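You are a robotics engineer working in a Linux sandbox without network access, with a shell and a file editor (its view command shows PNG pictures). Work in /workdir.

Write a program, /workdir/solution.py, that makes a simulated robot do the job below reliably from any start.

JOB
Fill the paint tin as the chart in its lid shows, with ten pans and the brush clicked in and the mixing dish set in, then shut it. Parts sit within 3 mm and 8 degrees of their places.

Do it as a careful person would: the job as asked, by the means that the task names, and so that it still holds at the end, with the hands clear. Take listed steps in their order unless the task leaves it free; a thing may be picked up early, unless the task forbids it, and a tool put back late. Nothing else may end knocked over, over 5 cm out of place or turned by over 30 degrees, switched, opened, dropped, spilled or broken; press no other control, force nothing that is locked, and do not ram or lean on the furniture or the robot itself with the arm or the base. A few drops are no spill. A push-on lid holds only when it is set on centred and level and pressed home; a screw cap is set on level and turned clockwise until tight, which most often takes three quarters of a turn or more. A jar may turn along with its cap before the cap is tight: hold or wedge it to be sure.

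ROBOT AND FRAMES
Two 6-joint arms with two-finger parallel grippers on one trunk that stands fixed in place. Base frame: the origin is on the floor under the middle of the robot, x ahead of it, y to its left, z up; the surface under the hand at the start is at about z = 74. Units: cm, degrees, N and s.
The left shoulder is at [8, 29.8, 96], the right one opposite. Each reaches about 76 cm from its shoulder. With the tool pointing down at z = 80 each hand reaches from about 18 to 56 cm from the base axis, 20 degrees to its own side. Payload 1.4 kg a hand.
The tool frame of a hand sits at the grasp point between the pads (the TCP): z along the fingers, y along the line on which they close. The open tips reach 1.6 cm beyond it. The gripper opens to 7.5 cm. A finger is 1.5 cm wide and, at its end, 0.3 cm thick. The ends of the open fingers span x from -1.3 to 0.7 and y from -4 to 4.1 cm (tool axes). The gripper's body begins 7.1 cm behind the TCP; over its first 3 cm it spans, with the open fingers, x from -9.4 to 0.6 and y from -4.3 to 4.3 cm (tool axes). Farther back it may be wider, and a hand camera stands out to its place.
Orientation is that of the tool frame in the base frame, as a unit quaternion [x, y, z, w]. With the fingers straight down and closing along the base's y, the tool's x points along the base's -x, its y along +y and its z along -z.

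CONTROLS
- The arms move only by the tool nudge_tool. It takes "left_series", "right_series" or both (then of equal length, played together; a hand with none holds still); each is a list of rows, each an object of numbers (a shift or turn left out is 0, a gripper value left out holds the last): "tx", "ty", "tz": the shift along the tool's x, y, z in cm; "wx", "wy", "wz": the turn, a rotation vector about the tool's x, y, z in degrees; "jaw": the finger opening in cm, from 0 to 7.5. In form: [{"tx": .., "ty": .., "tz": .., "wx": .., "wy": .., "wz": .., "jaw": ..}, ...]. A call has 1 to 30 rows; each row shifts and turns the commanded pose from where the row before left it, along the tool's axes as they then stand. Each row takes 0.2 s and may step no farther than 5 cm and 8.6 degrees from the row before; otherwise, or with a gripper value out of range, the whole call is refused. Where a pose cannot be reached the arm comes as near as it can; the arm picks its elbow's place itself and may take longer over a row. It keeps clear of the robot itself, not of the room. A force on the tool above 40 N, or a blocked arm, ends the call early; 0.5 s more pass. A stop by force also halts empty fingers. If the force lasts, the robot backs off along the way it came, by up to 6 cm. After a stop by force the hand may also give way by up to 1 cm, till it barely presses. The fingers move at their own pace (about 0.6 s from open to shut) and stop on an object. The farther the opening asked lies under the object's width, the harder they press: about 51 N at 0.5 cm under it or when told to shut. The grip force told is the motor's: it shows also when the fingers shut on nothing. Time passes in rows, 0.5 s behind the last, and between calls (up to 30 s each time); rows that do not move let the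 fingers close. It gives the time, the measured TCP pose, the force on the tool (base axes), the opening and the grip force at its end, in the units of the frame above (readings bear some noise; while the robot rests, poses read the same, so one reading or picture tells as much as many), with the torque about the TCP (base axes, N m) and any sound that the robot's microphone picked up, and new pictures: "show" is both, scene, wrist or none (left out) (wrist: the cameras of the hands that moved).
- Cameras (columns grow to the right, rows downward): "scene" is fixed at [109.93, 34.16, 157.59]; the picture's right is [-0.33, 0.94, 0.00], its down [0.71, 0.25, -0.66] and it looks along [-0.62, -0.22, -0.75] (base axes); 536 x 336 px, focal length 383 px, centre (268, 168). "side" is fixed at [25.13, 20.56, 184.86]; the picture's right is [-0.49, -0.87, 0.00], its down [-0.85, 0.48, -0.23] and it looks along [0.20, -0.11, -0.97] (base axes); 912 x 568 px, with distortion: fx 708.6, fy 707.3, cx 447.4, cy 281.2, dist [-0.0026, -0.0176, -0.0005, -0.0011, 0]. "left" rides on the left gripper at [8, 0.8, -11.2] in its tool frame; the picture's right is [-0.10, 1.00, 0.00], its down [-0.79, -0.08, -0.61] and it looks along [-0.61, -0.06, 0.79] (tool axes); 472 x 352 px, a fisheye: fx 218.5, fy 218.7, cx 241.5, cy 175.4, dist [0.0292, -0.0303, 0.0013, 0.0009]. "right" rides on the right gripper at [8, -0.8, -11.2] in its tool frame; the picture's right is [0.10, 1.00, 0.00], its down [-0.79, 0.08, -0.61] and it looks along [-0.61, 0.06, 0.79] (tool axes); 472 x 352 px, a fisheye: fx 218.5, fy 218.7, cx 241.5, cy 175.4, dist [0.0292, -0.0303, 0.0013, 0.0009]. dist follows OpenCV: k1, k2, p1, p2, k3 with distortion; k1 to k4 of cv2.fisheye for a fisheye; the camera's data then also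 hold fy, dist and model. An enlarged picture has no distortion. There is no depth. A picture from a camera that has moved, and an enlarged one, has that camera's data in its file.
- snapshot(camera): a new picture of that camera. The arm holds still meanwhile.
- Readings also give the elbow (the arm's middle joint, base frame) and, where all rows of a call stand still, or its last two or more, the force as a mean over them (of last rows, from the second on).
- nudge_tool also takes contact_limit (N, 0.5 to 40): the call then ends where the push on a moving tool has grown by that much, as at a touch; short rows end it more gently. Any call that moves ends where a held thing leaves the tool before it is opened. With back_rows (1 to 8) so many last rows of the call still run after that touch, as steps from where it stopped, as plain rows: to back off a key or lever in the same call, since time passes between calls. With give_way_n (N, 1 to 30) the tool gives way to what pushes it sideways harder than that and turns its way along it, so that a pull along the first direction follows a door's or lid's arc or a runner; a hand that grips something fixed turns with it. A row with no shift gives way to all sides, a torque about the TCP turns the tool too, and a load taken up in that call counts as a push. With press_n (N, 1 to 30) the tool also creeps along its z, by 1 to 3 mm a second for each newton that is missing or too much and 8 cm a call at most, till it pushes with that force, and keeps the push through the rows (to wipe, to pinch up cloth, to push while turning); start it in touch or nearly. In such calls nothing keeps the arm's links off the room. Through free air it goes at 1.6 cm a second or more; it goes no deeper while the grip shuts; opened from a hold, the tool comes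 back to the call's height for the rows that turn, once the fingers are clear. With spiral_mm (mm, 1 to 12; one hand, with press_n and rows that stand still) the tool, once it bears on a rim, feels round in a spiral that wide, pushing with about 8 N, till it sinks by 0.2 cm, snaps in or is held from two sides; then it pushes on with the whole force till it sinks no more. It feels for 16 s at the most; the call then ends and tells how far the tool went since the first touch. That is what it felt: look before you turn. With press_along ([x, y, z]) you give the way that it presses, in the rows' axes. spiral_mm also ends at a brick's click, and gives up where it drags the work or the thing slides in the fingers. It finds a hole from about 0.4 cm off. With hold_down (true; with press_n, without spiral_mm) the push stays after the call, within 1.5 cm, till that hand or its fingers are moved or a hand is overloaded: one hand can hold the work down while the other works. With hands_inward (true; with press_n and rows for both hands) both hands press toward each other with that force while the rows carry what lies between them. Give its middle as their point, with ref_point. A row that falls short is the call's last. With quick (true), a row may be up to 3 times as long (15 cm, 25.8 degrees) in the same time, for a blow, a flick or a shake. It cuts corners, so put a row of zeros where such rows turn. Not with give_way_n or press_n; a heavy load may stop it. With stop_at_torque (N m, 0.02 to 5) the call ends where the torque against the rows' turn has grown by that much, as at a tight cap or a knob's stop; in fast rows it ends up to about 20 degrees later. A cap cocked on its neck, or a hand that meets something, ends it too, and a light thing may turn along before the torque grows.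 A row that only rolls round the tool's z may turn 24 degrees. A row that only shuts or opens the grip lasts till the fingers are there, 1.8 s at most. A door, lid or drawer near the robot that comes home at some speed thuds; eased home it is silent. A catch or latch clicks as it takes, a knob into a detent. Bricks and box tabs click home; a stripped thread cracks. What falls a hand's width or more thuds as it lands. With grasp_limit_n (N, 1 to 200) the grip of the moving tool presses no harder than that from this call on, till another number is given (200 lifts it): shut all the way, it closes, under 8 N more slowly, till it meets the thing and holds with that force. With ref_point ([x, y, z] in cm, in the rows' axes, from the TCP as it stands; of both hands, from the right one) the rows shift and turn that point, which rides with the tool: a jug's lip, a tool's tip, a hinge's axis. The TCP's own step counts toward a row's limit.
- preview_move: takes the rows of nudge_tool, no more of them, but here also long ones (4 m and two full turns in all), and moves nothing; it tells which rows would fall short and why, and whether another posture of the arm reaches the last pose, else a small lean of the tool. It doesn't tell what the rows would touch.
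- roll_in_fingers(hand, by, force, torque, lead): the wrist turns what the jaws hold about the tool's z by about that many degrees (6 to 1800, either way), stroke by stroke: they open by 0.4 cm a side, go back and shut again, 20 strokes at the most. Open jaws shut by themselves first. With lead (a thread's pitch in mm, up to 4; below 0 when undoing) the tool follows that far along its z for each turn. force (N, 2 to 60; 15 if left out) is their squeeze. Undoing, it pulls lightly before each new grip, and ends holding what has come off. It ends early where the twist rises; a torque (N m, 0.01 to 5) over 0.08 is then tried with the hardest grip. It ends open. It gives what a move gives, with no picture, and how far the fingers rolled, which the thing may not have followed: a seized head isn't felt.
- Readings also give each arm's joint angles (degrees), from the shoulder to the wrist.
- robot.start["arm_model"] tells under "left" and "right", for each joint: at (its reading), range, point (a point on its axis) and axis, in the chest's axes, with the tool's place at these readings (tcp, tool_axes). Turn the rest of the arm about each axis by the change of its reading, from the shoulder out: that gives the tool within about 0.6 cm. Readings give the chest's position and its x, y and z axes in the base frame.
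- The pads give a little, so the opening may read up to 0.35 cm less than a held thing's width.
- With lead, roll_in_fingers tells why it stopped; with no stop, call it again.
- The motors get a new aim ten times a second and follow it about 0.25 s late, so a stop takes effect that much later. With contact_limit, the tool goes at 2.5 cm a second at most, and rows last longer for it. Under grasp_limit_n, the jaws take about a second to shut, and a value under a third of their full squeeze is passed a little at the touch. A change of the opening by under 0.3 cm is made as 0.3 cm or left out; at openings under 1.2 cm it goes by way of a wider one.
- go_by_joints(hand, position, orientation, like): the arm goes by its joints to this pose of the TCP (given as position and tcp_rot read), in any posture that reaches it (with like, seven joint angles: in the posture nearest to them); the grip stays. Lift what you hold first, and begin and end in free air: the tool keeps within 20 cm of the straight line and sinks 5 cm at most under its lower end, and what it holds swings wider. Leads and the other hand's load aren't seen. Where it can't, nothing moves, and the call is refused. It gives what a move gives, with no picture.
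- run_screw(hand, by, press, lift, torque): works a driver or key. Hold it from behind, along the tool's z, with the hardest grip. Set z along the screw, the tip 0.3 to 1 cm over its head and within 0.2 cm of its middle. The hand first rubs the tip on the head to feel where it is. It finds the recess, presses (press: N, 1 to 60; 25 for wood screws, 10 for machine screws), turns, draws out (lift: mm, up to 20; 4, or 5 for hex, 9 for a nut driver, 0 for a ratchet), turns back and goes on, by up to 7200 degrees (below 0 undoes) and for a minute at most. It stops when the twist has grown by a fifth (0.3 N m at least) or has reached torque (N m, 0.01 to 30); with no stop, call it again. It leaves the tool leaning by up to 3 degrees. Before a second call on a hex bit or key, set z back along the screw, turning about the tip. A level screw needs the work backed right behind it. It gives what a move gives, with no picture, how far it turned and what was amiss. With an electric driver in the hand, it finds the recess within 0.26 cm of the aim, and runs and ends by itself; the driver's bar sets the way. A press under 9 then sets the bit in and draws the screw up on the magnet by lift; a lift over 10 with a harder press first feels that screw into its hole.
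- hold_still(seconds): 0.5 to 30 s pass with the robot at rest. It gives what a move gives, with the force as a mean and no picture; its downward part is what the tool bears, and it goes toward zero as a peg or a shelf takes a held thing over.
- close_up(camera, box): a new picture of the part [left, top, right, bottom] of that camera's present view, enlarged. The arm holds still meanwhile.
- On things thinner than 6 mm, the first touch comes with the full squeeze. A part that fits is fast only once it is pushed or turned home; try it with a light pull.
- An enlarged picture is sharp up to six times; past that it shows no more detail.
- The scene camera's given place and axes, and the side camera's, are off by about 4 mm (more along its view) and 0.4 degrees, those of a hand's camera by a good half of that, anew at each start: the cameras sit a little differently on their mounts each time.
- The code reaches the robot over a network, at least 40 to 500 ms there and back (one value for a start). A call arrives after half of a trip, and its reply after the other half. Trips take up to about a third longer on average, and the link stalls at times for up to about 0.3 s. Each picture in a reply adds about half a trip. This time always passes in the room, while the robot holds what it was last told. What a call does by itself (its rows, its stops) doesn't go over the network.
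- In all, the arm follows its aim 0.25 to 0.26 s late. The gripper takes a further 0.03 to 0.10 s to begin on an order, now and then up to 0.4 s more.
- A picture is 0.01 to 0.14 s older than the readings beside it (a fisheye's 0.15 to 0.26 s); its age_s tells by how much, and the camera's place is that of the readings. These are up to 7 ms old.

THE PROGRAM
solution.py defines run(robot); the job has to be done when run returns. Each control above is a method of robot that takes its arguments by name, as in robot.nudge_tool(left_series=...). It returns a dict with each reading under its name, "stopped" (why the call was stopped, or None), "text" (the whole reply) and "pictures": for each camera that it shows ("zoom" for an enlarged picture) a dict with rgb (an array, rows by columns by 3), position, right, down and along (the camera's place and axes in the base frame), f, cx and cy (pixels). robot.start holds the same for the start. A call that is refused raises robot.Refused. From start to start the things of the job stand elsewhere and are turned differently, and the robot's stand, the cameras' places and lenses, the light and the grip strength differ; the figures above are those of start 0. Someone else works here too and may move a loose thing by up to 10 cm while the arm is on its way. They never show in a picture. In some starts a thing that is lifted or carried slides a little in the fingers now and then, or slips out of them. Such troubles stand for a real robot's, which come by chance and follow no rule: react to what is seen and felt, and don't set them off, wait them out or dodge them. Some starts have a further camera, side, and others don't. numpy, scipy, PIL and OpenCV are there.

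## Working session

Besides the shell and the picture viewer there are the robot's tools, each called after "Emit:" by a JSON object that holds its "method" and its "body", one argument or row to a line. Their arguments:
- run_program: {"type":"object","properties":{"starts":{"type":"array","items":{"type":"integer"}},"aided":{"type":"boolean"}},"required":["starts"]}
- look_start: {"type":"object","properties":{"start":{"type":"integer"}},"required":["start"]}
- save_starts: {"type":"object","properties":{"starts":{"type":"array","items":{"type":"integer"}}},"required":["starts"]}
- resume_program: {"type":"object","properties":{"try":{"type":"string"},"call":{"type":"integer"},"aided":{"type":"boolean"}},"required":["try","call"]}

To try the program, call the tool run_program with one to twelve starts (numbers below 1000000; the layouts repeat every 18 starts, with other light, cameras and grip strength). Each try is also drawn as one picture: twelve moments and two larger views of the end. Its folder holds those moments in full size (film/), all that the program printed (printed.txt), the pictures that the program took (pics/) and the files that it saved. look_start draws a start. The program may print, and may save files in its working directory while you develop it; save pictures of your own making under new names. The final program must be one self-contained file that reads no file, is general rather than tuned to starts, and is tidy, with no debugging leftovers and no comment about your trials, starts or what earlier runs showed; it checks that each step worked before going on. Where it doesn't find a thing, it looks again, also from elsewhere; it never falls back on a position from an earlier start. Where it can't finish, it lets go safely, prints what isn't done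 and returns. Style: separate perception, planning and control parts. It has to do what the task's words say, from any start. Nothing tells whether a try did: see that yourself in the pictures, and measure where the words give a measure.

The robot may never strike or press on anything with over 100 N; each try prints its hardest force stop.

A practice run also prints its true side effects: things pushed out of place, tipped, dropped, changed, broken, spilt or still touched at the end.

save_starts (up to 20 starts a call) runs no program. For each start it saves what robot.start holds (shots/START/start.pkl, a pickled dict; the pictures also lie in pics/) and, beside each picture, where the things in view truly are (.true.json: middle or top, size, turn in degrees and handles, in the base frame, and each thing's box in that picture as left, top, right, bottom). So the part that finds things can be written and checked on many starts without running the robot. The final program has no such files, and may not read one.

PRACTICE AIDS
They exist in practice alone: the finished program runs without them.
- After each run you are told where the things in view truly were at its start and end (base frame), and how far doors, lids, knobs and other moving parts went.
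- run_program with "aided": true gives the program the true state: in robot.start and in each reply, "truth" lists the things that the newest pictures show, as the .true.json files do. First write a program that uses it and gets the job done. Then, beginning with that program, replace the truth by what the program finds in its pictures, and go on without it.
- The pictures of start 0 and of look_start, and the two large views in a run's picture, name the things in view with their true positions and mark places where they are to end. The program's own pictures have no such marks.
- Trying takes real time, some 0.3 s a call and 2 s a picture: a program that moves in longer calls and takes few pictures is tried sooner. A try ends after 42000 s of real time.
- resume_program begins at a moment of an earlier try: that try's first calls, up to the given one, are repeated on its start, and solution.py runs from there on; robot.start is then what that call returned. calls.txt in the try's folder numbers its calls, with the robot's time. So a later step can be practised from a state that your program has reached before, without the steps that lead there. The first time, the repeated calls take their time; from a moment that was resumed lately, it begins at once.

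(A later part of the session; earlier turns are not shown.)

```bash
cd /workdir && ls && wc -l src/*.py && cat src/w_run.py && cat src/r_lid.py
```

```text
build.py
calib.py
crop.py
dev.py
e.py
e_lid.py
ed.py
lg.py
mont.py
pics
runs
shots
solution.py
src
start0
sv.py
t1.py
t10.py
t11.py
t12.py
t13.py
t14.py
t15.py
t16.py
t17.py
t18.py
t19.py
t2.py
t20.py
t21.py
t22.py
t23.py
t24.py
t25.py
t26.py
t27.py
t28.py
t29.py
t3.py
t30.py
t31.py
t32.py
t33.py
t34.py
t35.py
t36.py
t37.py
t38.py
t4.py
t5.py
t6.py
t7.py
t8.py
t9.py
truth.py
v
   194 src/a_geom.py
   142 src/b_edges.py
   240 src/c_shapes.py
   104 src/d_find.py
   311 src/e_parts.py
    82 src/f_refit.py
    86 src/g_scene.py
    96 src/h_kin.py
   222 src/i_grasp.py
   107 src/j_lid.py
   190 src/m_arm.py
    72 src/n_hand.py
   115 src/p_survey.py
   330 src/q_parts.py
   139 src/r_lid.py
    54 src/w_run.py
    41 src/x0.py
     8 src/x1.py
    36 src/x2.py
  2569 total
# =============================================================================
# The job
# =============================================================================


def find_part(hands, scene, name):
    """The part of this name; failing that, a toppled pan whose paint is not in sight; or None."""
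    if scene.get(name) is None:
        look_round_tin(hands, scene)
        middle = scene.tin[:3, 3]
        if not search_near(min(hands, key=lambda hand: length(middle - hand.kin.shoulder)), scene, name, middle):
            survey_parts(hands, scene, lambda: scene.get(name) is not None)
    blanks = [part for part in scene.loose if part.name == "blank" and name in scene.chart]
    return scene.get(name) or max(blanks, key=lambda part: part.share, default=None)


def fill_seat(hands, scene, name):
    """Keep at one part until it is in its seat, or is nowhere to be found."""
    kins = [hand.kin for hand in hands]
    for attempt in range(12):
        part = None if name in scene.seated else find_part(hands, scene, name)
        if part is None:
            return
        dbg('PART', name, attempt, part.name, part.position)
        if seating_cost(kins, scene, name) > DETOUR_COST - 1.0:
            move_tin(hands, scene, lambda scene: filling_cost(kins, scene))
        place_part(hands, scene, part)


def do_job(hands, scene):
    """Gives a list of what is not done."""
    if not survey_tin(hands, scene):
        return ["the open tin was not found"]
    dbg('chart', scene.chart)
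    survey_parts(hands, scene, lambda: not scene.missing())
    if not scene.loose:
        return ["no parts were found"]
    scene.set_fence()
    dbg('MISSING', scene.missing(), scene.fence)
    for name in list(scene.seats) * 2:
        fill_seat(hands, scene, name)
    undone = [f"{name} is not in its place" for name in scene.seats if name not in scene.seated]
    dbg('FILLED', undone)
    if undone:
        return undone + ["the lid is left open"]
    return [] if shut_lid(hands, scene) else ["the lid was not heard and seen to shut"]


def run(robot):
    hands, scene = make_hands(robot), Scene()
    undone = do_job(hands, scene)
    for hand in hands:
        hand.park(scene.fence)
    print("Not done: " + "; ".join(undone) + "." if undone else "The tin is filled and shut.")
# =============================================================================
# Control: shutting the lid
# =============================================================================

PINCH_OPENING, PIVOT_FORCE, FULL_GRIP = 1.8, 6, 200
CATCH = np.array([0.0, -4.8, LID_TOP])


def open_lid(scene):
    return scene.tin @ lid_frame(scene.raised)


def pinch_wall(hand, scene, pinch):
    """Take the lid or the base by its wall. False if that fails, or if the tin has moved meanwhile."""
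    def tray():
        return open_lid(scene) if pinch[1, 3] > TIN_HALF[1] else scene.tin

    planned = tray() @ pinch
    hand.go(shift(z=HOVER) @ planned, scene.fence, jaw=PINCH_OPENING)
    if not see_tin(hand, scene) or length((tray() @ pinch - planned)[:2, 3]) > 4.5:
        return False
    for height in (1.3,) + (0.03,) * 9:
        if not hand.land(shift(z=height) @ tray() @ pinch, 1.8) or not see_tin(hand, scene):
            break
        error = (inverse(tray()) @ hand.tool - pinch)[:3, 3]
        dbg('pinch', error)
        if error[2] < 0.1 and length(error[:2]) < 0.45:
            hand.grip(0.0)
            dbg('pinched', hand.jaw)
            if hand.jaw < 0.6:
                return True
            hand.grip(PINCH_OPENING)
    hand.rise(HOVER)
    return False


def move_tin(hands, scene, judge):
    """Draw the tin by its wall to where judge(scene) gives a lower cost."""
    if not look_round_tin(hands, scene):
        return
    plan = plan_drag([hand.kin for hand in hands], scene, judge)
    dbg('drag', plan and (plan[0], plan[1][:3, 3], step_between(scene.tin, plan[2])))
    if plan is None:
        return
    hand, pinch, goal = hands[plan[0]], plan[1], plan[2]
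    if pinch_wall(hand, scene, pinch):
        grip = inverse(scene.tin) @ hand.tool
        start = shift(z=0.4) @ scene.tin
        swing = turn([0, 0, wrap(heading(goal[:3, 0]) - heading(start[:3, 0]))])
        end = pose(swing @ start[:3, :3], [*goal[:2, 3], start[2, 3]])
        hand.follow([m @ grip for m in [start] + line_between(start, end, 0.6, 3.0)])
        hand.sink(0.6)
        scene.tin = hand.tool @ inverse(grip)
        let_go(hand, 1.4)
        see_tin(hand, scene)


def stand_lid_up(hand, scene, swing):
    """Swing the lid up by its wall and let go of it."""
    if not pinch_wall(hand, scene, swing.pinches[0]):
        return
    see_tin(hand, scene)
    offset = pose(position=(inverse(open_lid(scene)) @ hand.tool - swing.pinches[0])[:3, 3])
    path = [scene.tin @ lid_frame(max(angle, scene.raised)) @ offset @ pinch
            for angle, pinch in zip(swing.angles, swing.pinches)]
    held = hand.follow(path[1:swing.firm])
    dbg('firm', step_between(path[swing.firm - 1], hand.tool), hand.jaw, hand.force, LIDNOW(hand))
    if held and swing.pivot:
        hand.grip(0.0, grasp_limit_n=PIVOT_FORCE)
        hand.follow(path[swing.firm:])
        dbg('swung', step_between(path[-1], hand.tool), hand.jaw, hand.force, LIDNOW(hand))
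    hand.grip(PINCH_OPENING, grasp_limit_n=FULL_GRIP)
    away = 2.2 * (scene.tin @ lid_frame(swing.angles[-1] - 15))[:3, 2]
    hand.follow(line_between(hand.tool, pose(position=away) @ hand.tool, 0.7))
    hand.rise(scene.tin[2, 3] + 19.0 - hand.tool[2, 3])
    dbg('left lid', LIDNOW(hand))


def push_lid_over(hands, scene):
    """Tip the standing lid onto the base with the shut fingers. Gives whether its catch clicked."""
    index, poses = plan_poke([hand.kin for hand in hands], scene, [push_path(x) for x in (0.0, -3.0, 3.0)])
    hand, path = hands[index], scene.tin @ poses
    hand.go(path[0], scene.fence, jaw=0.0)
    hand.heard()
    hand.follow([m for a, b in zip(path, path[1:]) for m in line_between(a, b, 1.0)])
    dbg('pushed', hand.force, LIDNOW(hand))
    hand.rise(HOVER + 5.0)
    return hand.heard(*CLICKS)


def see_shut_tin(hand, scene, enlarged=False):
    """Measure the shut tin from where the hand is. False if it is not in sight."""
    view = hand.zoom(apply(scene.tin, [0, 0, LID_TOP]), 17.0) if enlarged else hand.look()
    fit = find_shut_tin(view, scene.tin)
    dbg('see shut', fit and (fit.share, fit.count, step_between(scene.tin, fit.pose)))
    if fit is not None:
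        scene.tin = fit.pose
    return fit is not None


def lid_state(hands, scene, glances):
    """Look whether the lid lies "open" or "down" on the base; if neither is seen, it is "standing"."""
    middle = apply(scene.tin, [0, 3.0, 0])
    hand = min(hands, key=lambda hand: length(middle - hand.kin.shoulder))
    for side in (0.0, 10.0, -10.0)[:glances]:
        place = middle + side * unit(np.cross(UP, middle - hand.kin.shoulder))
        hand.go(shift(z=2.0) @ look_out(hand, place), scene.fence, jaw=7.5)
        if see_shut_tin(hand, scene, True):
            return "down"
        if see_tin(hand, scene):
            return "open"
    return "standing"


def shut_lid(hands, scene):
    """Stand the lid up, tip it over and press it home. Gives whether it was heard and seen to shut."""
    kins = [hand.kin for hand in hands]
    swings, pushes, presses, latched = 0, 0, 0, False
    while swings < 10 and pushes < 5 and presses < 4:
        state = lid_state(hands, scene, 3 if pushes else 1)
        dbg('LID', state, latched)
        if state == "down" and latched:
            return True
        if state == "down":
            presses += 1
            latched = poke(hands, scene, CATCH, lambda hand: see_shut_tin(hand, scene), 0.4)
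        elif state == "standing":
            pushes += 1
            latched = push_lid_over(hands, scene)
        else:
            swings += 1
            if plan_swing(kins, scene)[0] > SWING_COST or swings % 3 == 0:
                move_tin(hands, scene, lambda scene: plan_swing(kins, scene)[0])
            cost, index, swing = plan_swing(kins, scene)
            dbg('swing', cost, index, swing.pinches[0][:3, 3], swing.pivot, swing.angles[-1])
            if np.isfinite(cost):
                stand_lid_up(hands[index], scene, swing)
                scene.failures.append(scene.tin @ swing.poses[0])
    return False
```

```bash
cd /workdir && cat src/q_parts.py && cat src/n_hand.py
```

```text
# =============================================================================
# Control: taking a part, seating it, putting it down
# =============================================================================

RIB_HEIGHT, ON_CLIPS = 0.35, 0.12
CLICKS = ("snap", "click")


def hover_over(hand, scene, part, direct):
    """Look at a part from above its best grasp. Gives the part, the grasp and whether it is direct."""
    _, grasp, _ = plan_grasp(hand.kin, scene, within_reach(hand.kin, scene, part), direct)
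    for _ in range(4):
        above = shift(z=HOVER) @ within_reach(hand.kin, scene, part).pose @ grasp.tool
        hand.go(above, scene.fence, jaw=grasp.opening)
        view = hand.zoom(part.position, 4.0 + part.half[1])
        seen = [other for other in find_parts(view, part.position) if other.apart(part.position) < 9.0]
        same = [other for other in seen if other.name == part.name
                or (part.name == "blank" or other.name == "blank" and not part.upright)
                and other.apart(part.position) < 2.5]
        found = min(same, key=lambda other: other.apart(part.position), default=None) or refit_lying(view, part)
        dbg('hover', part.name, [(p.name, p.share) for p in seen], found and step_between(part.pose, found.pose))
        scene.forget(part)
        scene.absorb(seen)
        if found is None or not same and part.half is PAN_HALF and paint_name(view, found.pose) != part.name:
            return None
        part = found
        scene.forget(part)
        scene.loose.append(part)
        if scene.on_tin(part.position, 4.0):
            see_tin(hand, scene)
        cost, grasp, onward = plan_grasp(hand.kin, scene, part, direct, near=hand.tool)
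        dbg('plan', cost, grasp.tilt, grasp.lean, grasp.width, onward)
        gap = step_between(hand.tool, shift(z=HOVER) @ part.pose @ grasp.tool)
        if np.isfinite(cost) and length(gap[:3]) < 4.0 and length(gap[3:]) < 16.0:
            return part, grasp, onward
    return None


def approach(hand, part, grasp):
    """Bring the open fingers round a part. Gives the part as last seen; None if they do not get there."""
    hand.land(shift(z=1.2) @ part.pose @ grasp.tool, 1.5, jaw=grasp.opening)
    for looks in range(5):
        part = refit_lying(hand.zoom(part.position, 1.8 + part.half[1]), part)
        dbg('take', part and (part.share, grasp.miss(part, hand.tool), step_between(part.pose @ grasp.tool, hand.tool)))
        if part is None or grasp.miss(part, hand.tool) < 1.1 + 0.25 * looks:
            return part
        if looks > 1 and grasp.miss(part, hand.tool) > 3.5:
            break
        for landings in range(7):
            if not hand.land(part.pose @ grasp.tool, 1.8) or grasp.miss(part, hand.tool) < 0.8 + 0.1 * landings:
                break
    return None


def approach_brush(hand, part, grasp):
    """Lower the open fingers astride the brush onto what it lies on. Gives the brush, or None."""
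    def refit():
        return refit_lying(hand.zoom(part.position, 1.5 + part.half[1]), part)

    def miss():
        return grasp.miss(part, hand.sunk_to(part.pose @ grasp.tool))

    for looks in range(6):
        for _ in range(4 if looks else 1):
            if not hand.aim(part.pose @ grasp.tool, 1.3 if looks else 2.0, jaw=grasp.opening):
                return None
            if miss() < 0.5 + 0.1 * looks:
                break
        part = refit()
        dbg('aim', part and (part.share, miss(), part.position))
        if part is None:
            return None
        if looks and miss() < 0.7 + 0.1 * looks:
            hand.sink((hand.tool - part.pose @ grasp.tool)[2, 3] + 0.7)
            part = refit()
            dbg('astride', part and (part.share, (hand.tool - part.pose @ grasp.tool)[:3, 3], miss()))
            if part is None or (hand.tool - part.pose @ grasp.tool)[2, 3] < 0.4 and miss() < 2.0:
                return part
            hand.sink(-1.5)
    return None


def lifts_tin(hand, scene, held):
    """Pull lightly at a part that is held in the tin. If the tin comes along, it is set back."""
    def height():
        see_tin(hand, scene, held)
        return np.array([hand.tool[2, 3], apply(inverse(scene.tin), hand.tool[:3, 3])[2]])

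    before = height()
    hand.sink(-1.0)
    risen, freed = height() - before
    dbg('pull', risen, freed)
    if freed > 0.3 * risen:
        return False
    hand.sink(risen)
    return True


def take(hand, scene, part, grasp):
    """Close the fingers on a part and lift it. Gives the part in the tool's frame, or None."""
    part, held = (approach_brush if part.name == "brush" else approach)(hand, part, grasp), None
    if part is not None:
        tool = hand.tool
        hand.grip(0.0)
        held = in_fingers(part, hand.tool if part.name == "brush" else tool)
        dbg('gripped', hand.jaw)
        if not grasp.width - 0.45 < hand.jaw < grasp.opening - 0.4:
            held = None
        elif scene.in_seat(part) and lifts_tin(hand, scene, held):
            held = None
            scene.seat(part.name)
        if held is None:
            hand.grip(grasp.opening)
    hand.sink(-1.0)
    hand.rise(HOVER - 1.0)
    return held


def holding(hand):
    return hand.jaw > 0.5


def see_held(hand, held, anew=False):
    """The held part as it now sits in the fingers; None if it is not to be made out."""
    view = hand.zoom(apply(hand.tool, held.position), 1.2 + held.half[1])
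    part = refit_held(view, held.at(hand.tool @ held.pose), anew)
    dbg('held', part and (part.share, step_between(hand.tool @ held.pose, part.pose)))
    return part and part.at(inverse(hand.tool) @ part.pose)


def seat_error(scene, seat, held, tool):
    """How far a held part is from its seat, along the tin's axes; the worse of its two ends."""
    ends = np.array([[0, 1, 0], [0, -1, 0]]) * min(held.half[1], 2.0)
    errors = apply(inverse(scene.tin) @ tool @ held.pose, ends) - apply(seat, ends)
    if held.name == "brush":
        errors *= [0.7, 0.6, 1.0]
    return np.abs(errors[:, :2]).max(), errors[:, 2].mean()


def line_up(hand, scene, seat, held, anew):
    """Hover so that lowering the shoulder alone brings the held part onto its seat.

    Gives the part as it was last seen in the fingers, and whether it is lined up.
    """
    entry = shift(z=RIB_HEIGHT) @ seat

    def miss():
        return seat_error(scene, entry, held, hand.sunk_to(scene.tin @ entry @ inverse(held.pose)))[0]

    for landings in range(22):
        if not hand.aim(scene.tin @ entry @ inverse(held.pose), 1.2 if landings else 1.6):
            break
        allowed = 0.05 + 0.004 * landings
        dbg('line up', miss())
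        if landings % 7 == 0 or miss() < allowed:
            held = see_held(hand, held, anew and landings == 0) if holding(hand) else None
            if held is None or not see_tin(hand, scene, held):
                break
            if miss() < allowed + 0.015:
                return held, True
    return held, False


def press_home(hand, scene, point, most):
    """Push into the tin ever harder, until a click is heard."""
    for force in range(6, most + 1, 5):
        if hand.heard(*CLICKS):
            return True
        if not hand.press(-scene.tin[:3, 2], apply(hand.tool, point), [force - 3, force - 1, force, force]):
            break
        dbg('press', force, hand.force, hand.sounds)
    return hand.heard(*CLICKS)


def let_go(hand, room):
    hand.relax()
    hand.grip(min(hand.jaw + room, 7.5))
    hand.sink(-1.2)
    hand.rise(HOVER - 1.2)


def hover_over_seat(hand, scene, held):
    """Bring a held part over its seat, wherever the tin has got to. Gives the seat, or None."""
    for moves in range(4):
        cost, seat = plan_seat(hand.kin, scene, held.name, inverse(held.pose))
        above = shift(z=HOVER - 1.0) @ scene.tin @ seat @ inverse(held.pose)
        gap = step_between(hand.tool, above)
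        if not np.isfinite(cost) or not holding(hand):
            break
        if moves and length(gap[:3]) < 3.5 and length(gap[3:]) < 16.0:
            return seat
        hand.go(above, scene.fence)
        if not see_tin(hand, scene, held):
            hand.go(look_out(hand, scene.tin[:3, 3]), scene.fence)
            if not see_tin(hand, scene, held):
                break
    return None


def nearer_or_farther(hand, scene, held, rise):
    """The held part, slid along the camera's line of sight until it is higher by so much."""
    ray = held.position - hand.mount[:3, 3]
    return held.at(pose(position=ray * rise / (hand.tool[:3, :3] @ ray @ scene.tin[:3, 2])) @ held.pose)


def seat_part(hand, scene, held):
    """Bring a held part into its seat and let go. Gives whether it clicked; None if it is not in."""
    seat = hover_over_seat(hand, scene, held)
    for attempt in range(7):
        if seat is None:
            break
        held, lined_up = line_up(hand, scene, seat, held, attempt % 3 == 2)
        if held is None:
            break
        if not lined_up:
            hand.rise(2.0)
            seat = hover_over_seat(hand, scene, held) if attempt < 2 else None
            continue
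        hand.heard()
        hand.sink(seat_error(scene, seat, held, hand.tool)[1] + (0.7 if held.name == "brush" else 0.3))
        see_tin(hand, scene, held)
        aside, height = seat_error(scene, seat, held, hand.tool)
        if held.name == "brush" and height < 0.55:
            dbg('on clips', aside, height)
            held = nearer_or_farther(hand, scene, held, ON_CLIPS - height)
            aside, height = seat_error(scene, seat, held, hand.tool)
        dbg('sunk', aside, height, hand.force, hand.sounds)
        clicked = hand.heard(*CLICKS)
        if clicked or aside < 0.16 and height < 0.3 or aside < 0.1:
            clicked = clicked or press_home(hand, scene, held.position, 6 if held.name == "dish" else 26)
            let_go(hand, 0.45 if held.name == "brush" else 0.6)
            return clicked
        hand.relax()
        hand.sink(-2.0)
    return None


def is_seated(hand, scene, name):
    """Whether a part is seen in its seat."""
    seat = scene.tin @ scene.seats[name]
    part = Part(name, seat @ shift(z=0.08))
    part = refit_seated(hand.zoom(part.position, 1.8 + part.half[1]), part)
    error = None if part is None else step_between(seat, part.pose)
    dbg('seated', name, part and (part.share, error))
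    return part is not None and np.abs(error[:2]).max() < 0.45 and abs(error[5]) < 7.0


def poke(hands, scene, point, see, tolerance):
    """Press on a point of the tin with the shut fingertips. see(hand) measures the tin anew.

    Gives whether a click was heard.
    """
    index, poses = plan_poke([hand.kin for hand in hands], scene, [[point + UP * HOVER, point]])
    hand = hands[index]
    hand.go(scene.tin @ poses[0], scene.fence, jaw=0.0)
    see(hand)
    for landings in range(10):
        if not hand.aim(scene.tin @ poses[1], 0.9) or not see(hand):
            break
        miss = length((inverse(scene.tin) @ hand.sunk_to(scene.tin @ poses[1]) - poses[1])[:2, 3])
        dbg('poke', miss)
        if miss < tolerance:
            hand.heard()
            hand.feel_down(2.5)
            clicked = press_home(hand, scene, [0, 0, TIP_Z], 41)
            hand.relax()
            hand.rise(HOVER)
            return clicked
    hand.rise(HOVER - 1.0)
    return False


def click_in(hands, scene, name):
    """Press from above on a part that lies in its seat, until it clicks. Gives whether it did."""
    part = Part(name, scene.seats[name])
    for offset in (-0.9, -2.4, 0.6) if name == "brush" else (0.0, 0.6, -0.6):
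        point = apply(part.pose, [0, offset, 0]) + UP * (part.half[2] + 0.15)
        if poke(hands, scene, point, lambda hand: see_tin(hand, scene), 0.2 if name == "brush" else 0.3):
            return True
    return False


def set_down(hand, scene, held, holds):
    """Put a held part down on a bare place from where it can be taken better."""
    kins = [hand.kin, hand.partner.kin]
    for lie, hold in plan_set_downs(hand.kin, kins, scene, held.name, holds):
        hand.go(shift(z=HOVER) @ lie @ hold, scene.fence)
        if not holding(hand):
            return
        view = hand.look()
        cover_solid(view, apply(hand.tool, held.corners), 0.4)
        if is_bare(view, lie[:3, 3], 1.3 + held.half[1]):
            break
    hand.land(shift(z=-3.0) @ hand.command, 1.2)
    hand.feel_down(5.0)
    place = hand.tool @ inverse(hold)
    dbg('set down', place[:3, 3], hand.force)
    let_go(hand, 1.6)
    scene.loose.append(held.at(place))


def place_part(hands, scene, part):
    """One attempt to bring a part to its seat, or nearer to it."""
    hand = min(hands, key=lambda hand: plan_grasp(hand.kin, scene, within_reach(hand.kin, scene, part))[0])
    plan = hover_over(hand, scene, part, True)
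    if plan is None:
        search_near(hand, scene, part.name, part.position)
        return
    part, grasp, direct = plan
    held = take(hand, scene, part, grasp)
    if held is None:
        scene.failures.append(part.pose @ grasp.tool)
        return
    scene.forget(part)
    if part.name == "brush" and scene.rest is None:
        scene.rest = part.position
    clicked = seat_part(hand, scene, held) if direct else None
    if clicked is not None:
        seen = see_tin(hand, scene) and is_seated(hand, scene, part.name)
        if seen and not clicked and part.name != "dish":
            clicked = click_in(hands, scene, part.name)
        dbg('DONE', part.name, seen, clicked)
        if clicked or seen and part.name == "dish":
            scene.seat(part.name)
            return
    elif holding(hand):
        hand.rise(2.0)
        set_down(hand, scene, held, [inverse(held.pose)] if part.upright else righting_holds(grasp))
    if scene.get(part.name) is None:
        search_near(hand, scene, part.name, hand.tool[:3, 3])
# =============================================================================
# Control: an arm with its camera and fingers
# =============================================================================


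class Hand(Arm):
    """An arm that also takes pictures, each placed where the arm's readings put its camera."""

    def __init__(self, robot, side):
        super().__init__(robot, side)
        self.lens = View(robot.start["pictures"][side])
        self.given_mount = self.mount = inverse(self.tool) @ self.lens.pose
        self.outward = 1.0 if side == "left" else -1.0
        self.partner, self.parked = None, False

    def station(self, azimuth, radius, height, tilt):
        """A pose in the air in front of the shoulder; the azimuth counts away from the other arm."""
        azimuth *= self.outward
        place = self.kin.shoulder + radius * turn([0, 0, azimuth])[:, 0]
        return pose(hand_turn(azimuth, tilt), [*place[:2], height])

    def park(self, fence=None):
        if not self.parked:
            self.parked = self.travel(self.station(38, 24, 100, 0), fence)

    def go(self, target, fence=None, **options):
        """Travel to a pose, once the other arm is out of the way."""
        self.partner.park(fence)
        self.parked = False
        return self.travel(target, fence, **options)

    def _view(self, picture):
        view = View(picture)
        self.tool = view.pose @ inverse(self.given_mount)
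        view.pose = self.tool @ self.mount
        cover_hand(view, self.tool, self.jaw, 0.12)
        dbg('view', view)
        return view

    def look(self):
        return self._view(self.robot.snapshot(camera=self.side)["pictures"][self.side])

    def zoom(self, point, half):
        """An enlarged picture of what lies within half (cm) of a point."""
        lens = self.lens
        lens.pose = self.tool @ self.mount
        reach = np.clip(half * lens.focal[0] / length(point - lens.position), 8, lens.size.min() / 2 - 1)
        middle = np.clip(lens.project(point), reach, lens.size - reach)
        box = [int(round(v)) for v in (*(middle - reach), *(middle + reach))]
        return self._view(self.robot.close_up(camera=self.side, box=box)["pictures"]["zoom"])

    def calibrate(self):
        """Find the camera's place on the hand from a picture of the fingers."""
        for azimuth, height in ((15, 96), (0, 90), (30, 92), (-15, 94)):
            self.go(self.station(azimuth, 26, height, 0), jaw=3.4)
            self.play([self.command] * 2, show="wrist")
            self.given_mount = self.mount = inverse(self.tool) @ View(self.reply["pictures"][self.side]).pose
            view = self.zoom(apply(self.tool, [0, 0, 0.5]), 3.6)
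            fit = fit_fingers(view, self.tool, self.jaw)
            dbg('fingers', fit.share, step_between(self.tool, fit.pose)[:3])
            if fit.share > 0.68:
                self.mount = inverse(fit.pose) @ view.pose
                return


def make_hands(robot):
    left, right = Hand(robot, "left"), Hand(robot, "right")
    left.partner, right.partner = right, left
    right.park()
    for hand in (right, left):
        hand.calibrate()
    return left, right
```

```bash
cd /workdir && cat src/m_arm.py && cat src/p_survey.py && cat src/g_scene.py && cat src/j_lid.py
```

```text
# =============================================================================
# Control: one arm
# =============================================================================

ROW_SHIFT, ROW_TURN, CALL_ROWS = 4.5, 8.0, 30

# Per joint: how far friction keeps it from its aim (degrees) and its stiffness (N cm a degree).
PLAY = np.array([0.4, 1.15, 0.65, 0.8, 0.8, 0.6])
STIFFNESS = np.array([140.0, 140.0, 140.0, 17.5, 17.5, 17.5])
SHOULDER = np.eye(6)[1]


def line_between(a, b, shift_step, turn_step=ROW_TURN):
    """Poses from a (left out) to b, on a straight line."""
    run, swing = b[:3, 3] - a[:3, 3], turn_vector(a[:3, :3].T @ b[:3, :3])
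    count = max(1, int(np.ceil(max(length(run) / shift_step, length(swing) / turn_step))))
    return [pose(a[:3, :3] @ turn(swing * t), a[:3, 3] + run * t)
            for t in np.arange(1, count + 1) / count]


class Arm:
    """Moves one arm through absolute poses and keeps its newest readings."""

    def __init__(self, robot, side):
        self.robot, self.side = robot, side
        self.kin = Kinematics(robot.start, side)
        self.sounds = []
        self._note(robot.start)
        self.command = self.tool.copy()
        self.lag, self.landings = np.zeros(6), 0

    def _note(self, reply):
        side = self.side
        self.reply = reply
        self.tool = pose(Rotation.from_quat(reply[side + "_tcp_rot"]).as_matrix(), reply[side + "_position"])
        self.jaw = reply[side + "_grip_width"]
        self.force = np.array(reply[side + "_contact_force"])
        self.sounds += [line for line in reply.get("text", "").splitlines() if line.startswith("heard")]

    @property
    def joints(self):
        return self.kin.solve(self.tool)

    def heard(self, *words):
        """Whether one of these sounds was picked up since this was last asked."""
        sounds, self.sounds = " ".join(self.sounds), []
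        return any(word in sounds for word in words)

    def play(self, poses, jaw=None, **options):
        """Command the poses, a row each. False if the robot stopped early."""
        rows, last = [], self.command
        for target in poses:
            for m in line_between(last, target, ROW_SHIFT):
                row = dict(zip(("tx", "ty", "tz", "wx", "wy", "wz"), map(float, step_between(last, m))))
                rows.append(row if jaw is None else {**row, "jaw": float(jaw)})
                last = m
        for first in range(0, len(rows), CALL_ROWS):
            series = {self.side + "_series": rows[first:first + CALL_ROWS]}
            self._note(self.robot.nudge_tool(**series, **options))
            if self.reply["stopped"] or "out of reach" in self.reply["text"]:
                self.command = self.tool.copy()
                return False
        self.command = last
        return True

    def play_joints(self, path, **options):
        path = np.clip(path, self.kin.low + 0.5, self.kin.high - 0.5)
        return self.play([self.kin.forward(joints) for joints in path], **options)

    def glide(self, target, step=3.5, **options):
        return self.play(line_between(self.command, target, step) + [target], **options)

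    def grip(self, jaw, **options):
        return self.play([self.command], jaw=jaw, **options)

    def route(self, target, fence):
        """Poses through free air to a target: by the joints, at evenly changing height, inside the fence."""
        ends = np.array([self.command, target])
        start, end = self.kin.solve(ends)
        count = int(np.ceil(max(length(ends[1, :3, 3] - ends[0, :3, 3]) / 3.2, np.abs(end - start).max() / 6.5, 1)))
        path = []
        for t in np.arange(1, count) / count:
            tool = self.kin.forward(start + t * (end - start))
            tool[2, 3] = ends[:, 2, 3] @ [1 - t, t]
            if fence is not None:
                excess = beyond_fence(fence, tool) - beyond_fence(fence, ends).max()
                tool[:3, 3] -= fence[0] * np.clip(excess, 0.0, 10.0 * np.sin(np.pi * t))
            path.append(tool)
        return path + [target] * 2

    def travel(self, target, fence=None, **options):
        """Go through free air to a pose; after a stop, go on from a little higher and nearer."""
        for _ in range(3):
            arrived = self.play(self.route(target, fence), **options)
            if arrived or not self.reply["stopped"]:
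                break
            inward = unit((self.kin.shoulder - self.tool[:3, 3]) * [1, 1, 0])
            self.glide(pose(position=2.0 * (UP + inward)) @ self.tool, step=1.0)
        self.resync()
        return arrived

    def resync(self):
        """Name the commanded pose outright, so that the rows' rounding does not add up."""
        try:
            self._note(self.robot.go_by_joints(
                hand=self.side, position=self.command[:3, 3].tolist(),
                orientation=Rotation.from_matrix(self.command[:3, :3]).as_quat().tolist(),
                like=np.insert(self.kin.solve(self.command), 2, 0.0).tolist()))
            stopped = self.reply["stopped"]
        except self.robot.Refused:
            stopped = True
        if stopped:
            self.command = self.tool.copy()
        self.landings = min(self.landings, 1)

    def land(self, target, rise, **options):
        """Come down onto a pose so that each joint arrives from one side, its friction made up for."""
        if not self.kin.reaches(target):
            return False
        goal = self.kin.solve(target)
        jacobian = self.kin.jacobian(goal)
        way = np.array([1.0, -1.0, -1.0, 1.0, -np.sign(jacobian[:, 0] @ jacobian[:, 4]) or 1.0, 1.0])
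        lead = way * (2 * PLAY + [0.5, 1, 1, 1.5, 1.2, 1.5])
        lead[1] = rise / jacobian[2, 1] - 2 * PLAY[1]
        end = goal - way * PLAY + self.lag
        haste = np.array([3, 1, 3, 1.5, 3, 3])
        path = [end + lead * [0, 1, 0, 0, 0, 0]] * 2 + [end + lead] * 3
        path += [end + lead * np.clip(1 - t * haste, 0, 1) for t in (1 / 3, 2 / 3, 1, 1)]
        arrived = self.play_joints(path, **options)
        miss = self.joints - goal
        if arrived and np.abs(miss).max() < 2.5:
            self.landings += 1
            self.lag = np.clip(self.lag - miss / min(self.landings, 5), -2.0, 2.0)
        return arrived

    def swung(self, joints, drop):
        """The joints after the shoulder alone has lowered the tool by so much."""
        joints = np.array(joints)
        joints[1] += drop / -self.kin.jacobian(joints)[2, 1]
        return joints

    def aim(self, target, height, **options):
        """Hover at a height from which the shoulder alone would lower the tool to a pose."""
        return self.land(self.kin.forward(self.swung(self.kin.solve(target), -height)), 1.2, **options)

    def sunk_to(self, target):
        """Where the tool would be if the shoulder alone lowered it to the height of a pose."""
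        joints = self.joints
        for _ in range(2):
            joints = self.swung(joints, (self.kin.forward(joints) - target)[2, 3])
        return self.kin.forward(joints)

    def sink(self, drop, pace=0.5):
        """Lower the tool, or raise it, by the shoulder alone, while friction holds the other joints."""
        end = self.swung(self.joints, drop) + self.lag + SHOULDER * PLAY * np.sign(drop)
        run = SHOULDER * (self.kin.solve(self.command) - end)
        return self.play_joints([end + run * t for t in np.linspace(1, 0, int(abs(drop) / pace) + 3)[1:]] + [end])

    def feel_down(self, most):
        """Lower the tool until it rests on something."""
        top = self.tool[2, 3]
        while top - self.tool[2, 3] < most:
            height = self.tool[2, 3]
            if not self.sink(1.0) or height - self.tool[2, 3] < 0.35:
                return True
        return False

    def press(self, direction, point, forces):
        """Push with a point that is in touch, a row for each force, bending each joint by its share."""
        joints = self.joints
        give = np.degrees(self.kin.jacobian(joints, point).T @ direction) / STIFFNESS
        return self.play_joints([joints + self.lag + SHOULDER * PLAY + give * force for force in forces])

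    def relax(self):
        """Stop pushing, without moving."""
        return self.play_joints([self.joints + self.lag] * 2)

    def rise(self, height):
        """Lift the tool straight up from where it is."""
        start = self.kin.forward(self.joints + self.lag)
        path = self.kin.solve([shift(z=z) @ start for z in np.linspace(0, height, int(height / 1.3) + 2)[1:]])
        if not self.play_joints(np.vstack([path, path[-1]]) - SHOULDER * PLAY):
            self.glide(shift(z=height) @ self.tool)
            self.resync()

    def follow(self, poses, **options):
        """Go along a smooth path, each joint aimed ahead by as much as friction holds it back."""
        path = self.kin.solve([self.tool] + list(poses))
        ahead = PLAY * np.tanh(np.gradient(path, axis=0) / 0.15)
        return self.play_joints((path + ahead + self.lag)[1:], **options)
# =============================================================================
# Control: looking for things
# =============================================================================

# Hand (0 left, 1 right), azimuth and tilt of the poses from which the table is surveyed.
STATIONS = [(0, 10, 17), (0, -25, 17), (1, -25, 17), (1, 10, 17), (0, 45, 17), (0, 80, 17), (0, 75, -8),
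            (0, 25, -8), (0, -25, -8), (1, -55, 17), (1, -25, -8), (1, 25, -8)]


def visit_stations(hands, scene):
    """Go to each station in turn, and give the hand that is there."""
    for index, azimuth, tilt in STATIONS:
        hand = hands[index]
        hand.go(hand.station(azimuth, *((34, 103) if tilt > 0 else (26, 97)), tilt), scene.fence, jaw=7.5)
        yield hand


def survey_tin(hands, scene):
    """Find the open tin and read its chart."""
    readings = []
    for hand in visit_stations(hands, scene):
        view = hand.look()
        ahead = view.position + 17.0 * unit(view.pose[:3, 2] * [1, 1, 0])
        rough = search_tin(view, shift(*(ahead[:2] - [0, 5.9]), TABLE_Z + 0.8), 24.0, np.arange(0, 360, 8), 0.5)
        view = hand.zoom(apply(rough, [0, 5.9, 0]), 16.0)
        fit = find_tin(view, rough, 8.0, scene.chart)
        dbg('tin', fit and (fit.share, fit.count, fit.pose[:3, 3]))
        if fit is not None:
            readings.append(chart_costs(view, fit))
            scene.tin, scene.raised = fit.pose, fit.extra[0]
            scene.chart = scene.chart or read_chart(readings)
            if scene.chart:
                return True
    return False


def see_tin(hand, scene, held=None):
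    """Measure the tin anew from where the hand is. False if it is not in sight."""
    view = hand.look()
    if held is not None:
        cover_solid(view, apply(hand.tool, held.corners), 0.15)
    fit = track_tin(view, scene.tin, scene.raised, scene.chart)
    dbg('see tin', fit and (fit.share, fit.count, step_between(scene.tin, fit.pose), fit.extra))
    if fit is not None:
        scene.tin, scene.raised = fit.pose, fit.extra[0]
    return fit is not None


def examine(hand, scene, done, least, wanted, tin_too=False):
    """Look closely at the spots in view, the plainest first, until done() holds."""
    checked = []
    for place, strength in find_spots(hand.look()):
        if done() or strength < least or len(checked) >= 14:
            break
        if (wanted(place) and (tin_too or not scene.on_tin(place, 1.0))
                and all(length(place - other) > 3.5 for other in checked)):
            checked.append(place)
            parts = find_parts(hand.zoom(place, 7.5), place)
            dbg('spot', place, strength, [(part.name, part.share) for part in parts])
            scene.absorb(parts, tin_too)
    return checked


def survey_parts(hands, scene, done):
    """Search the table from all stations, more finely each round, until done() holds."""
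    checked = []

    def wanted(place):
        in_reach = min(length((place - hand.kin.shoulder)[:2]) for hand in hands) < 73.0 and place[0] > 5.0
        return (in_reach and length((place - hand.tool[:3, 3])[:2]) < 42.0
                and all(part.distance(place) > 2.0 for part in scene.loose if part.name != "blank")
                and sum(length(place - other) < 2.5 for other in checked) < tries)

    for least, tries, stations in ((5.0, 1, 5), (2.3, 2, None), (1.6, 3, None)):
        for hand in itertools.islice(visit_stations(hands, scene), stations):
            checked += examine(hand, scene, done, least, wanted)
            if done():
                return True
        if tries > 1 and any(part.name == "blank" and abs(part.pose[2, 2]) < 0.6 for part in scene.loose):
            break
    return False


def look_out(hand, place):
    """A pose from which the hand's camera overlooks the surroundings of a place."""
    offset = (place - hand.kin.shoulder)[:2]
    azimuth = heading(offset) * hand.outward
    radius = np.clip(length(offset) - 6.0, 22.0, 48.0)
    return hand.station(azimuth, radius, 93.0, np.interp(radius, (22.0, 48.0), (-5.0, 20.0)))


def search_near(hand, scene, name, place):
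    """Look for a part round the place where it was lost, also on the tin."""
    for side in (0.0, 12.0, -12.0):
        hand.go(look_out(hand, place + side * unit(np.cross(UP, place - hand.kin.shoulder))), scene.fence, jaw=7.5)
        if length((place - scene.tin[:3, 3])[:2]) < 28.0:
            see_tin(hand, scene)
        for tin_too in (False, True):
            examine(hand, scene, lambda: scene.get(name) is not None, 2.0,
                    lambda spot: length((spot - place)[:2]) < 16.0 and scene.on_tin(spot, 1.0) == tin_too, tin_too)
        if scene.get(name) is not None:
            return True
    return False


def look_round_tin(hands, scene):
    """Measure the tin anew, and take in what lies near it. False if it is nowhere to be found."""
    middle = apply(scene.tin, [0, 5.9, 0])
    hand = min(hands, key=lambda hand: length(middle - hand.kin.shoulder))
    hand.go(look_out(hand, middle), scene.fence, jaw=7.5)
    if not see_tin(hand, scene):
        return survey_tin(hands, scene)
    examine(hand, scene, lambda: False, 3.5, lambda spot: scene.on_tin(spot, 12.0)
            and all(part.distance(spot) > 2.0 for part in scene.loose))
    return True
# =============================================================================
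# Perception: what is known of the table
# =============================================================================


class Scene:
    """The tin, the loose parts and the parts already in the tin, as last seen."""

    def __init__(self):
        self.tin, self.raised, self.chart = None, 0.0, None
        self.loose, self.seated = [], set()
        self.fence, self.rest = None, None
        self.failures = []

    @property
    def seats(self):
        """Each part's pose in the tin, in the order of the leaflet: two rows, dish, brush."""
        seats = {}
        for row in (range(5), range(5, 10)):
            for i in sorted(row, key=lambda i: length(apply(self.tin, [*CELLS[i], 0])[:2])):
                seats[self.chart[i]] = shift(*CELLS[i], TIN_FLOOR + PAN_HALF[2])
        return {**seats, "dish": DISH_SEAT, "brush": BRUSH_SEAT}

    def with_tin(self, tin):
        other = copy.copy(self)
        other.tin = tin
        return other

    def get(self, name):
        return max((part for part in self.loose if part.name == name), key=lambda part: part.share, default=None)

    def missing(self):
        return [name for name in self.seats if name not in self.seated and self.get(name) is None]

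    def forget(self, part):
        self.loose = [other for other in self.loose if other.name != part.name or other.apart(part.position) > 3.0]

    def seat(self, name):
        self.seated.add(name)
        self.loose = [part for part in self.loose if part.name != name]

    def in_seat(self, part):
        return part.name in self.seats and part.apart((self.tin @ self.seats[part.name])[:3, 3]) < 0.6

    def on_tin(self, place, margin):
        x, y, _ = apply(inverse(self.tin), place)
        return abs(x) < TIN_HALF[0] + margin and abs(y - TIN_HALF[1]) < 2 * TIN_HALF[1] + margin

    def absorb(self, parts, tin_too=False):
        """Take in newly seen parts; those on the tin only if asked, and never the chart's patches."""
        for part in parts:
            if part.name in self.seated or self.on_tin(part.position, 0.0) and not (
                    tin_too and part.name != "blank" and part.share > 0.75 and not self.is_patch(part)):
                continue
            if part.name == "blank" and any(other.name != "blank" and other.distance(part.position) < 1.5
                                            for other in self.loose):
                continue
            self.loose = [other for other in self.loose if other.apart(part.position) >
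                          (5.0 if other.name == part.name != "blank" else 1.5 + (other.name == "blank"))]
            self.loose.append(part)

    def is_patch(self, part):
        if part.name not in self.chart:
            return False
        x, y = CELLS[self.chart.index(part.name)]
        return part.apart(apply(self.tin, [x, LID_Y + y, CHART_Z])) < 1.0 and part.share < 0.9

    def seated_parts(self):
        return [Part(name, self.tin @ seat) for name, seat in self.seats.items() if name in self.seated]

    def obstacles(self, part):
        """Boxes that the fingers have to keep clear of when they take a part."""
        boxes = [other for other in self.loose if other.name != "blank" and other.apart(part.position) > 1.0]
        for middle in (0.0, LID_Y):
            for a, b, _ in rectangle_sides([0, middle, TIN_RIM / 2], *(TIN_HALF - 0.15), 0.0):
                half = np.abs(b - a) / 2 + [0.15, 0.15, TIN_RIM / 2]
                boxes.append(Part("wall", self.tin @ pose(position=(a + b) / 2), half=half))
        return [box for box in boxes + self.seated_parts() if box.distance(part.position) < 8.0]

    def set_fence(self):
        """Take the strip in which the parts lie as known ground; the leaflet stands beyond it."""
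        points = np.concatenate([part.corners for part in self.loose if part.name in self.seats])[:, :2]
        middle, (a, b), angle = cv2.minAreaRect(points.astype(np.float32))
        normal = turn([0, 0, angle + 90 * (a > b)])[:, 0]
        normal *= np.sign(normal[:2] @ middle)
        self.fence = normal, float(np.max(points @ normal[:2])) + 1.5
# =============================================================================
# Planning: how to swing the lid over, and how to press with the fingertips
# =============================================================================

SIDE_WALL, FAR_WALL = 8.75, 17.55
SWING_COST = 9.0


class Swing:
    """A way to stand the lid up by a wall. Over the last degrees the wall may pivot in the fingers."""

    def __init__(self, hold, tilt, pivot, end):
        self.pivot = pivot
        self.angles = np.linspace(0, end, 21)
        tilts = tilt + np.maximum(self.angles - (end - pivot), 0.0)
        self.firm = int(np.sum(tilts == tilt))
        self.pinches = hold @ np.array([grasp_tool(t, 0, 0.3, 0.0) for t in tilts])
        self.poses = np.array([lid_frame(angle) for angle in self.angles]) @ self.pinches
        self.cost = (tilt / 35) ** 2 + (pivot / 22) ** 2 + ((100 - end) / 6) ** 2


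@functools.cache
def all_swings():
    swings = []
    for end in (90, 100):
        for x, y in itertools.product((-SIDE_WALL, SIDE_WALL), (11.0, 13.5)):
            swings += [Swing(shift(x, y, LID_FLOOR) @ spin(z=-90), tilt, pivot, end)
                       for tilt in (5, 15, 25, 35, 45) for pivot in range(0, 81 - tilt, 10)]
            swings += [Swing(shift(x, y, LID_FLOOR) @ spin(z=90), tilt, 0, end) for tilt in range(-35, 6, 10)]
        swings += [Swing(shift(x, FAR_WALL, LID_FLOOR) @ spin(z=yaw), tilt, 0, end)
                   for x in (-4.5, 0.0, 4.5) for yaw in (0, 180) for tilt in range(-25, 46, 10)]
    return [swing for swing in swings if carried(swing.poses, HAND_POINTS)[..., 2].min() > 2.0]


def plan_swing(kins, scene):
    """The cost of the best way to stand the lid up, the arm's index and the swing."""
    swings = all_swings()
    tools = scene.tin @ np.array([swing.poses for swing in swings])
    costs = np.array([kin.strain(tools).max(-1) + pose_cost(kin, tools[:, 0])
                      + (np.abs(np.diff(kin.solve(tools), axis=1)).max((1, 2)) / 12) ** 4 for kin in kins])
    costs += (beyond_fence(scene.fence, tools).max(-1) / 2.0) ** 2 + [swing.cost for swing in swings]
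    for failed in scene.failures:
        near = np.linalg.norm(tools[:, 0, :3, 3] - failed[:3, 3], axis=1) < 2.0
        costs += near * np.maximum(4.0 - 6.0 * unlikeness(failed, tools[:, 0]), 0.0)
    index, best = np.unravel_index(np.argmin(costs), costs.shape)
    return costs[index, best], index, swings[best]


def push_path(x):
    """Where the fingertips go, in the tin's frame, to push the standing lid over from behind."""
    arc = [apply(lid_frame(angle), [x, 15.0, -0.35]) for angle in range(90, 173, 9)]
    return np.array([[x, y, z] for y, z in ((10.0, 16.5), (14.0, 15.0), (14.0, 10.4), (11.0, 10.4))] + arc)


def plan_poke(kins, scene, paths):
    """The arm's index and the tool's poses that best lead the shut fingertips along one of the paths.

    A path lists points in the tin's frame; so are the poses given.
    """
    yaws, tilts = np.array(list(itertools.product(range(0, 360, 15), range(-24, 43, 6)))).T
    holds = np.array([spin(z=yaw) @ grasp_tool(tilt, 0, 0.0, 0.0) for yaw, tilt in zip(yaws, tilts)])
    poses = np.array([[shift(*point) for point in path] for path in paths])[:, None] @ holds[:, None]
    tools = scene.tin @ poses
    costs = np.array([(kin.strain(tools) + (kin.solve(tools)[..., 5] / 70) ** 2).mean(-1) for kin in kins])
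    costs += (beyond_fence(scene.fence, tools).max(-1) / 2.0) ** 2 + (tilts / 14) ** 2
    index, path, hold = np.unravel_index(np.argmin(costs), costs.shape)
    return index, poses[path, hold]


def footprint(tin):
    """Points all over the open tin."""
    return apply(tin @ shift(y=TIN_HALF[1]), face_points(TIN_HALF[0], 2 * TIN_HALF[1], 0.0))


def crowding(scene, tin):
    """A cost for what lies in the way of the tin, if it is drawn to this pose."""
    points = np.concatenate([footprint(m) for m in line_between(scene.tin, tin, 1.5)])
    things = [(part.position, 2.2 + part.half[1]) for part in scene.loose if part.name != "blank"]
    things += [] if scene.rest is None else [(scene.rest, 6.5)]
    cost = sum(max(room - np.linalg.norm((points - place)[:, :2], axis=1).min(), 0.0) for place, room in things)
    before, after = (scene.fence[1] - footprint(m) @ scene.fence[0] for m in (scene.tin, tin))
    return 12.0 * (cost + max(after.max() - max(before.max(), 42.0), 0.0) + max(min(before.min(), 2.0) - after.min(), 0.0))


def plan_drag(kins, scene, judge):
    """How to draw the tin to where judge(scene) gives a lower cost; None if there is no such way.

    Gives the arm's index, the tool's pose on a wall in the tin's frame, and the tin's new pose.
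    """
    holds = [shift(x, y, z) @ spin(z=yaw) for x in (-4.5, 4.5) for yaw in (0, 180)
             for y, z in ((-5.75, 0.55), (FAR_WALL, LID_FLOOR))]
    holds += [shift(x, 12.0, LID_FLOOR) @ spin(z=yaw) for x in (-SIDE_WALL, SIDE_WALL) for yaw in (-90, 90)]
    pinches = np.array([hold @ grasp_tool(tilt, 0, 0.3, 0.0) for hold in holds for tilt in TILTS])
    effort = np.tile(np.square(TILTS) / 600.0, len(holds)) + 2.0 * (pinches[:, 1, 3] > 5.9)
    middle = pose(position=apply(scene.tin, [0, 5.9, 0]))
    best, plan = judge(scene), None
    for x, y, yaw in itertools.product((0, -4.5, 4.5, -9, 9), (0, -4.5, 4.5, -9, 9), (0, -28, 28, -56, 56)):
        goal = shift(x, y) @ middle @ spin(z=yaw) @ inverse(middle) @ scene.tin
        tools = np.array([scene.tin] + line_between(scene.tin, goal, 5.0, 20.0))[:, None] @ pinches
        costs = np.array([pose_cost(kin, tools, scene.fence).max(0) for kin in kins]) + effort
        cost = costs.min() + crowding(scene, goal) + (x * x + y * y) / 10.0 + yaw * yaw / 300.0
        if cost < best:
            cost += judge(scene.with_tin(goal))
            index, pinch = np.unravel_index(np.argmin(costs), costs.shape)
            if cost < best and (x or y or yaw):
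                best, plan = cost, (index, pinches[pinch], goal)
    return plan
```

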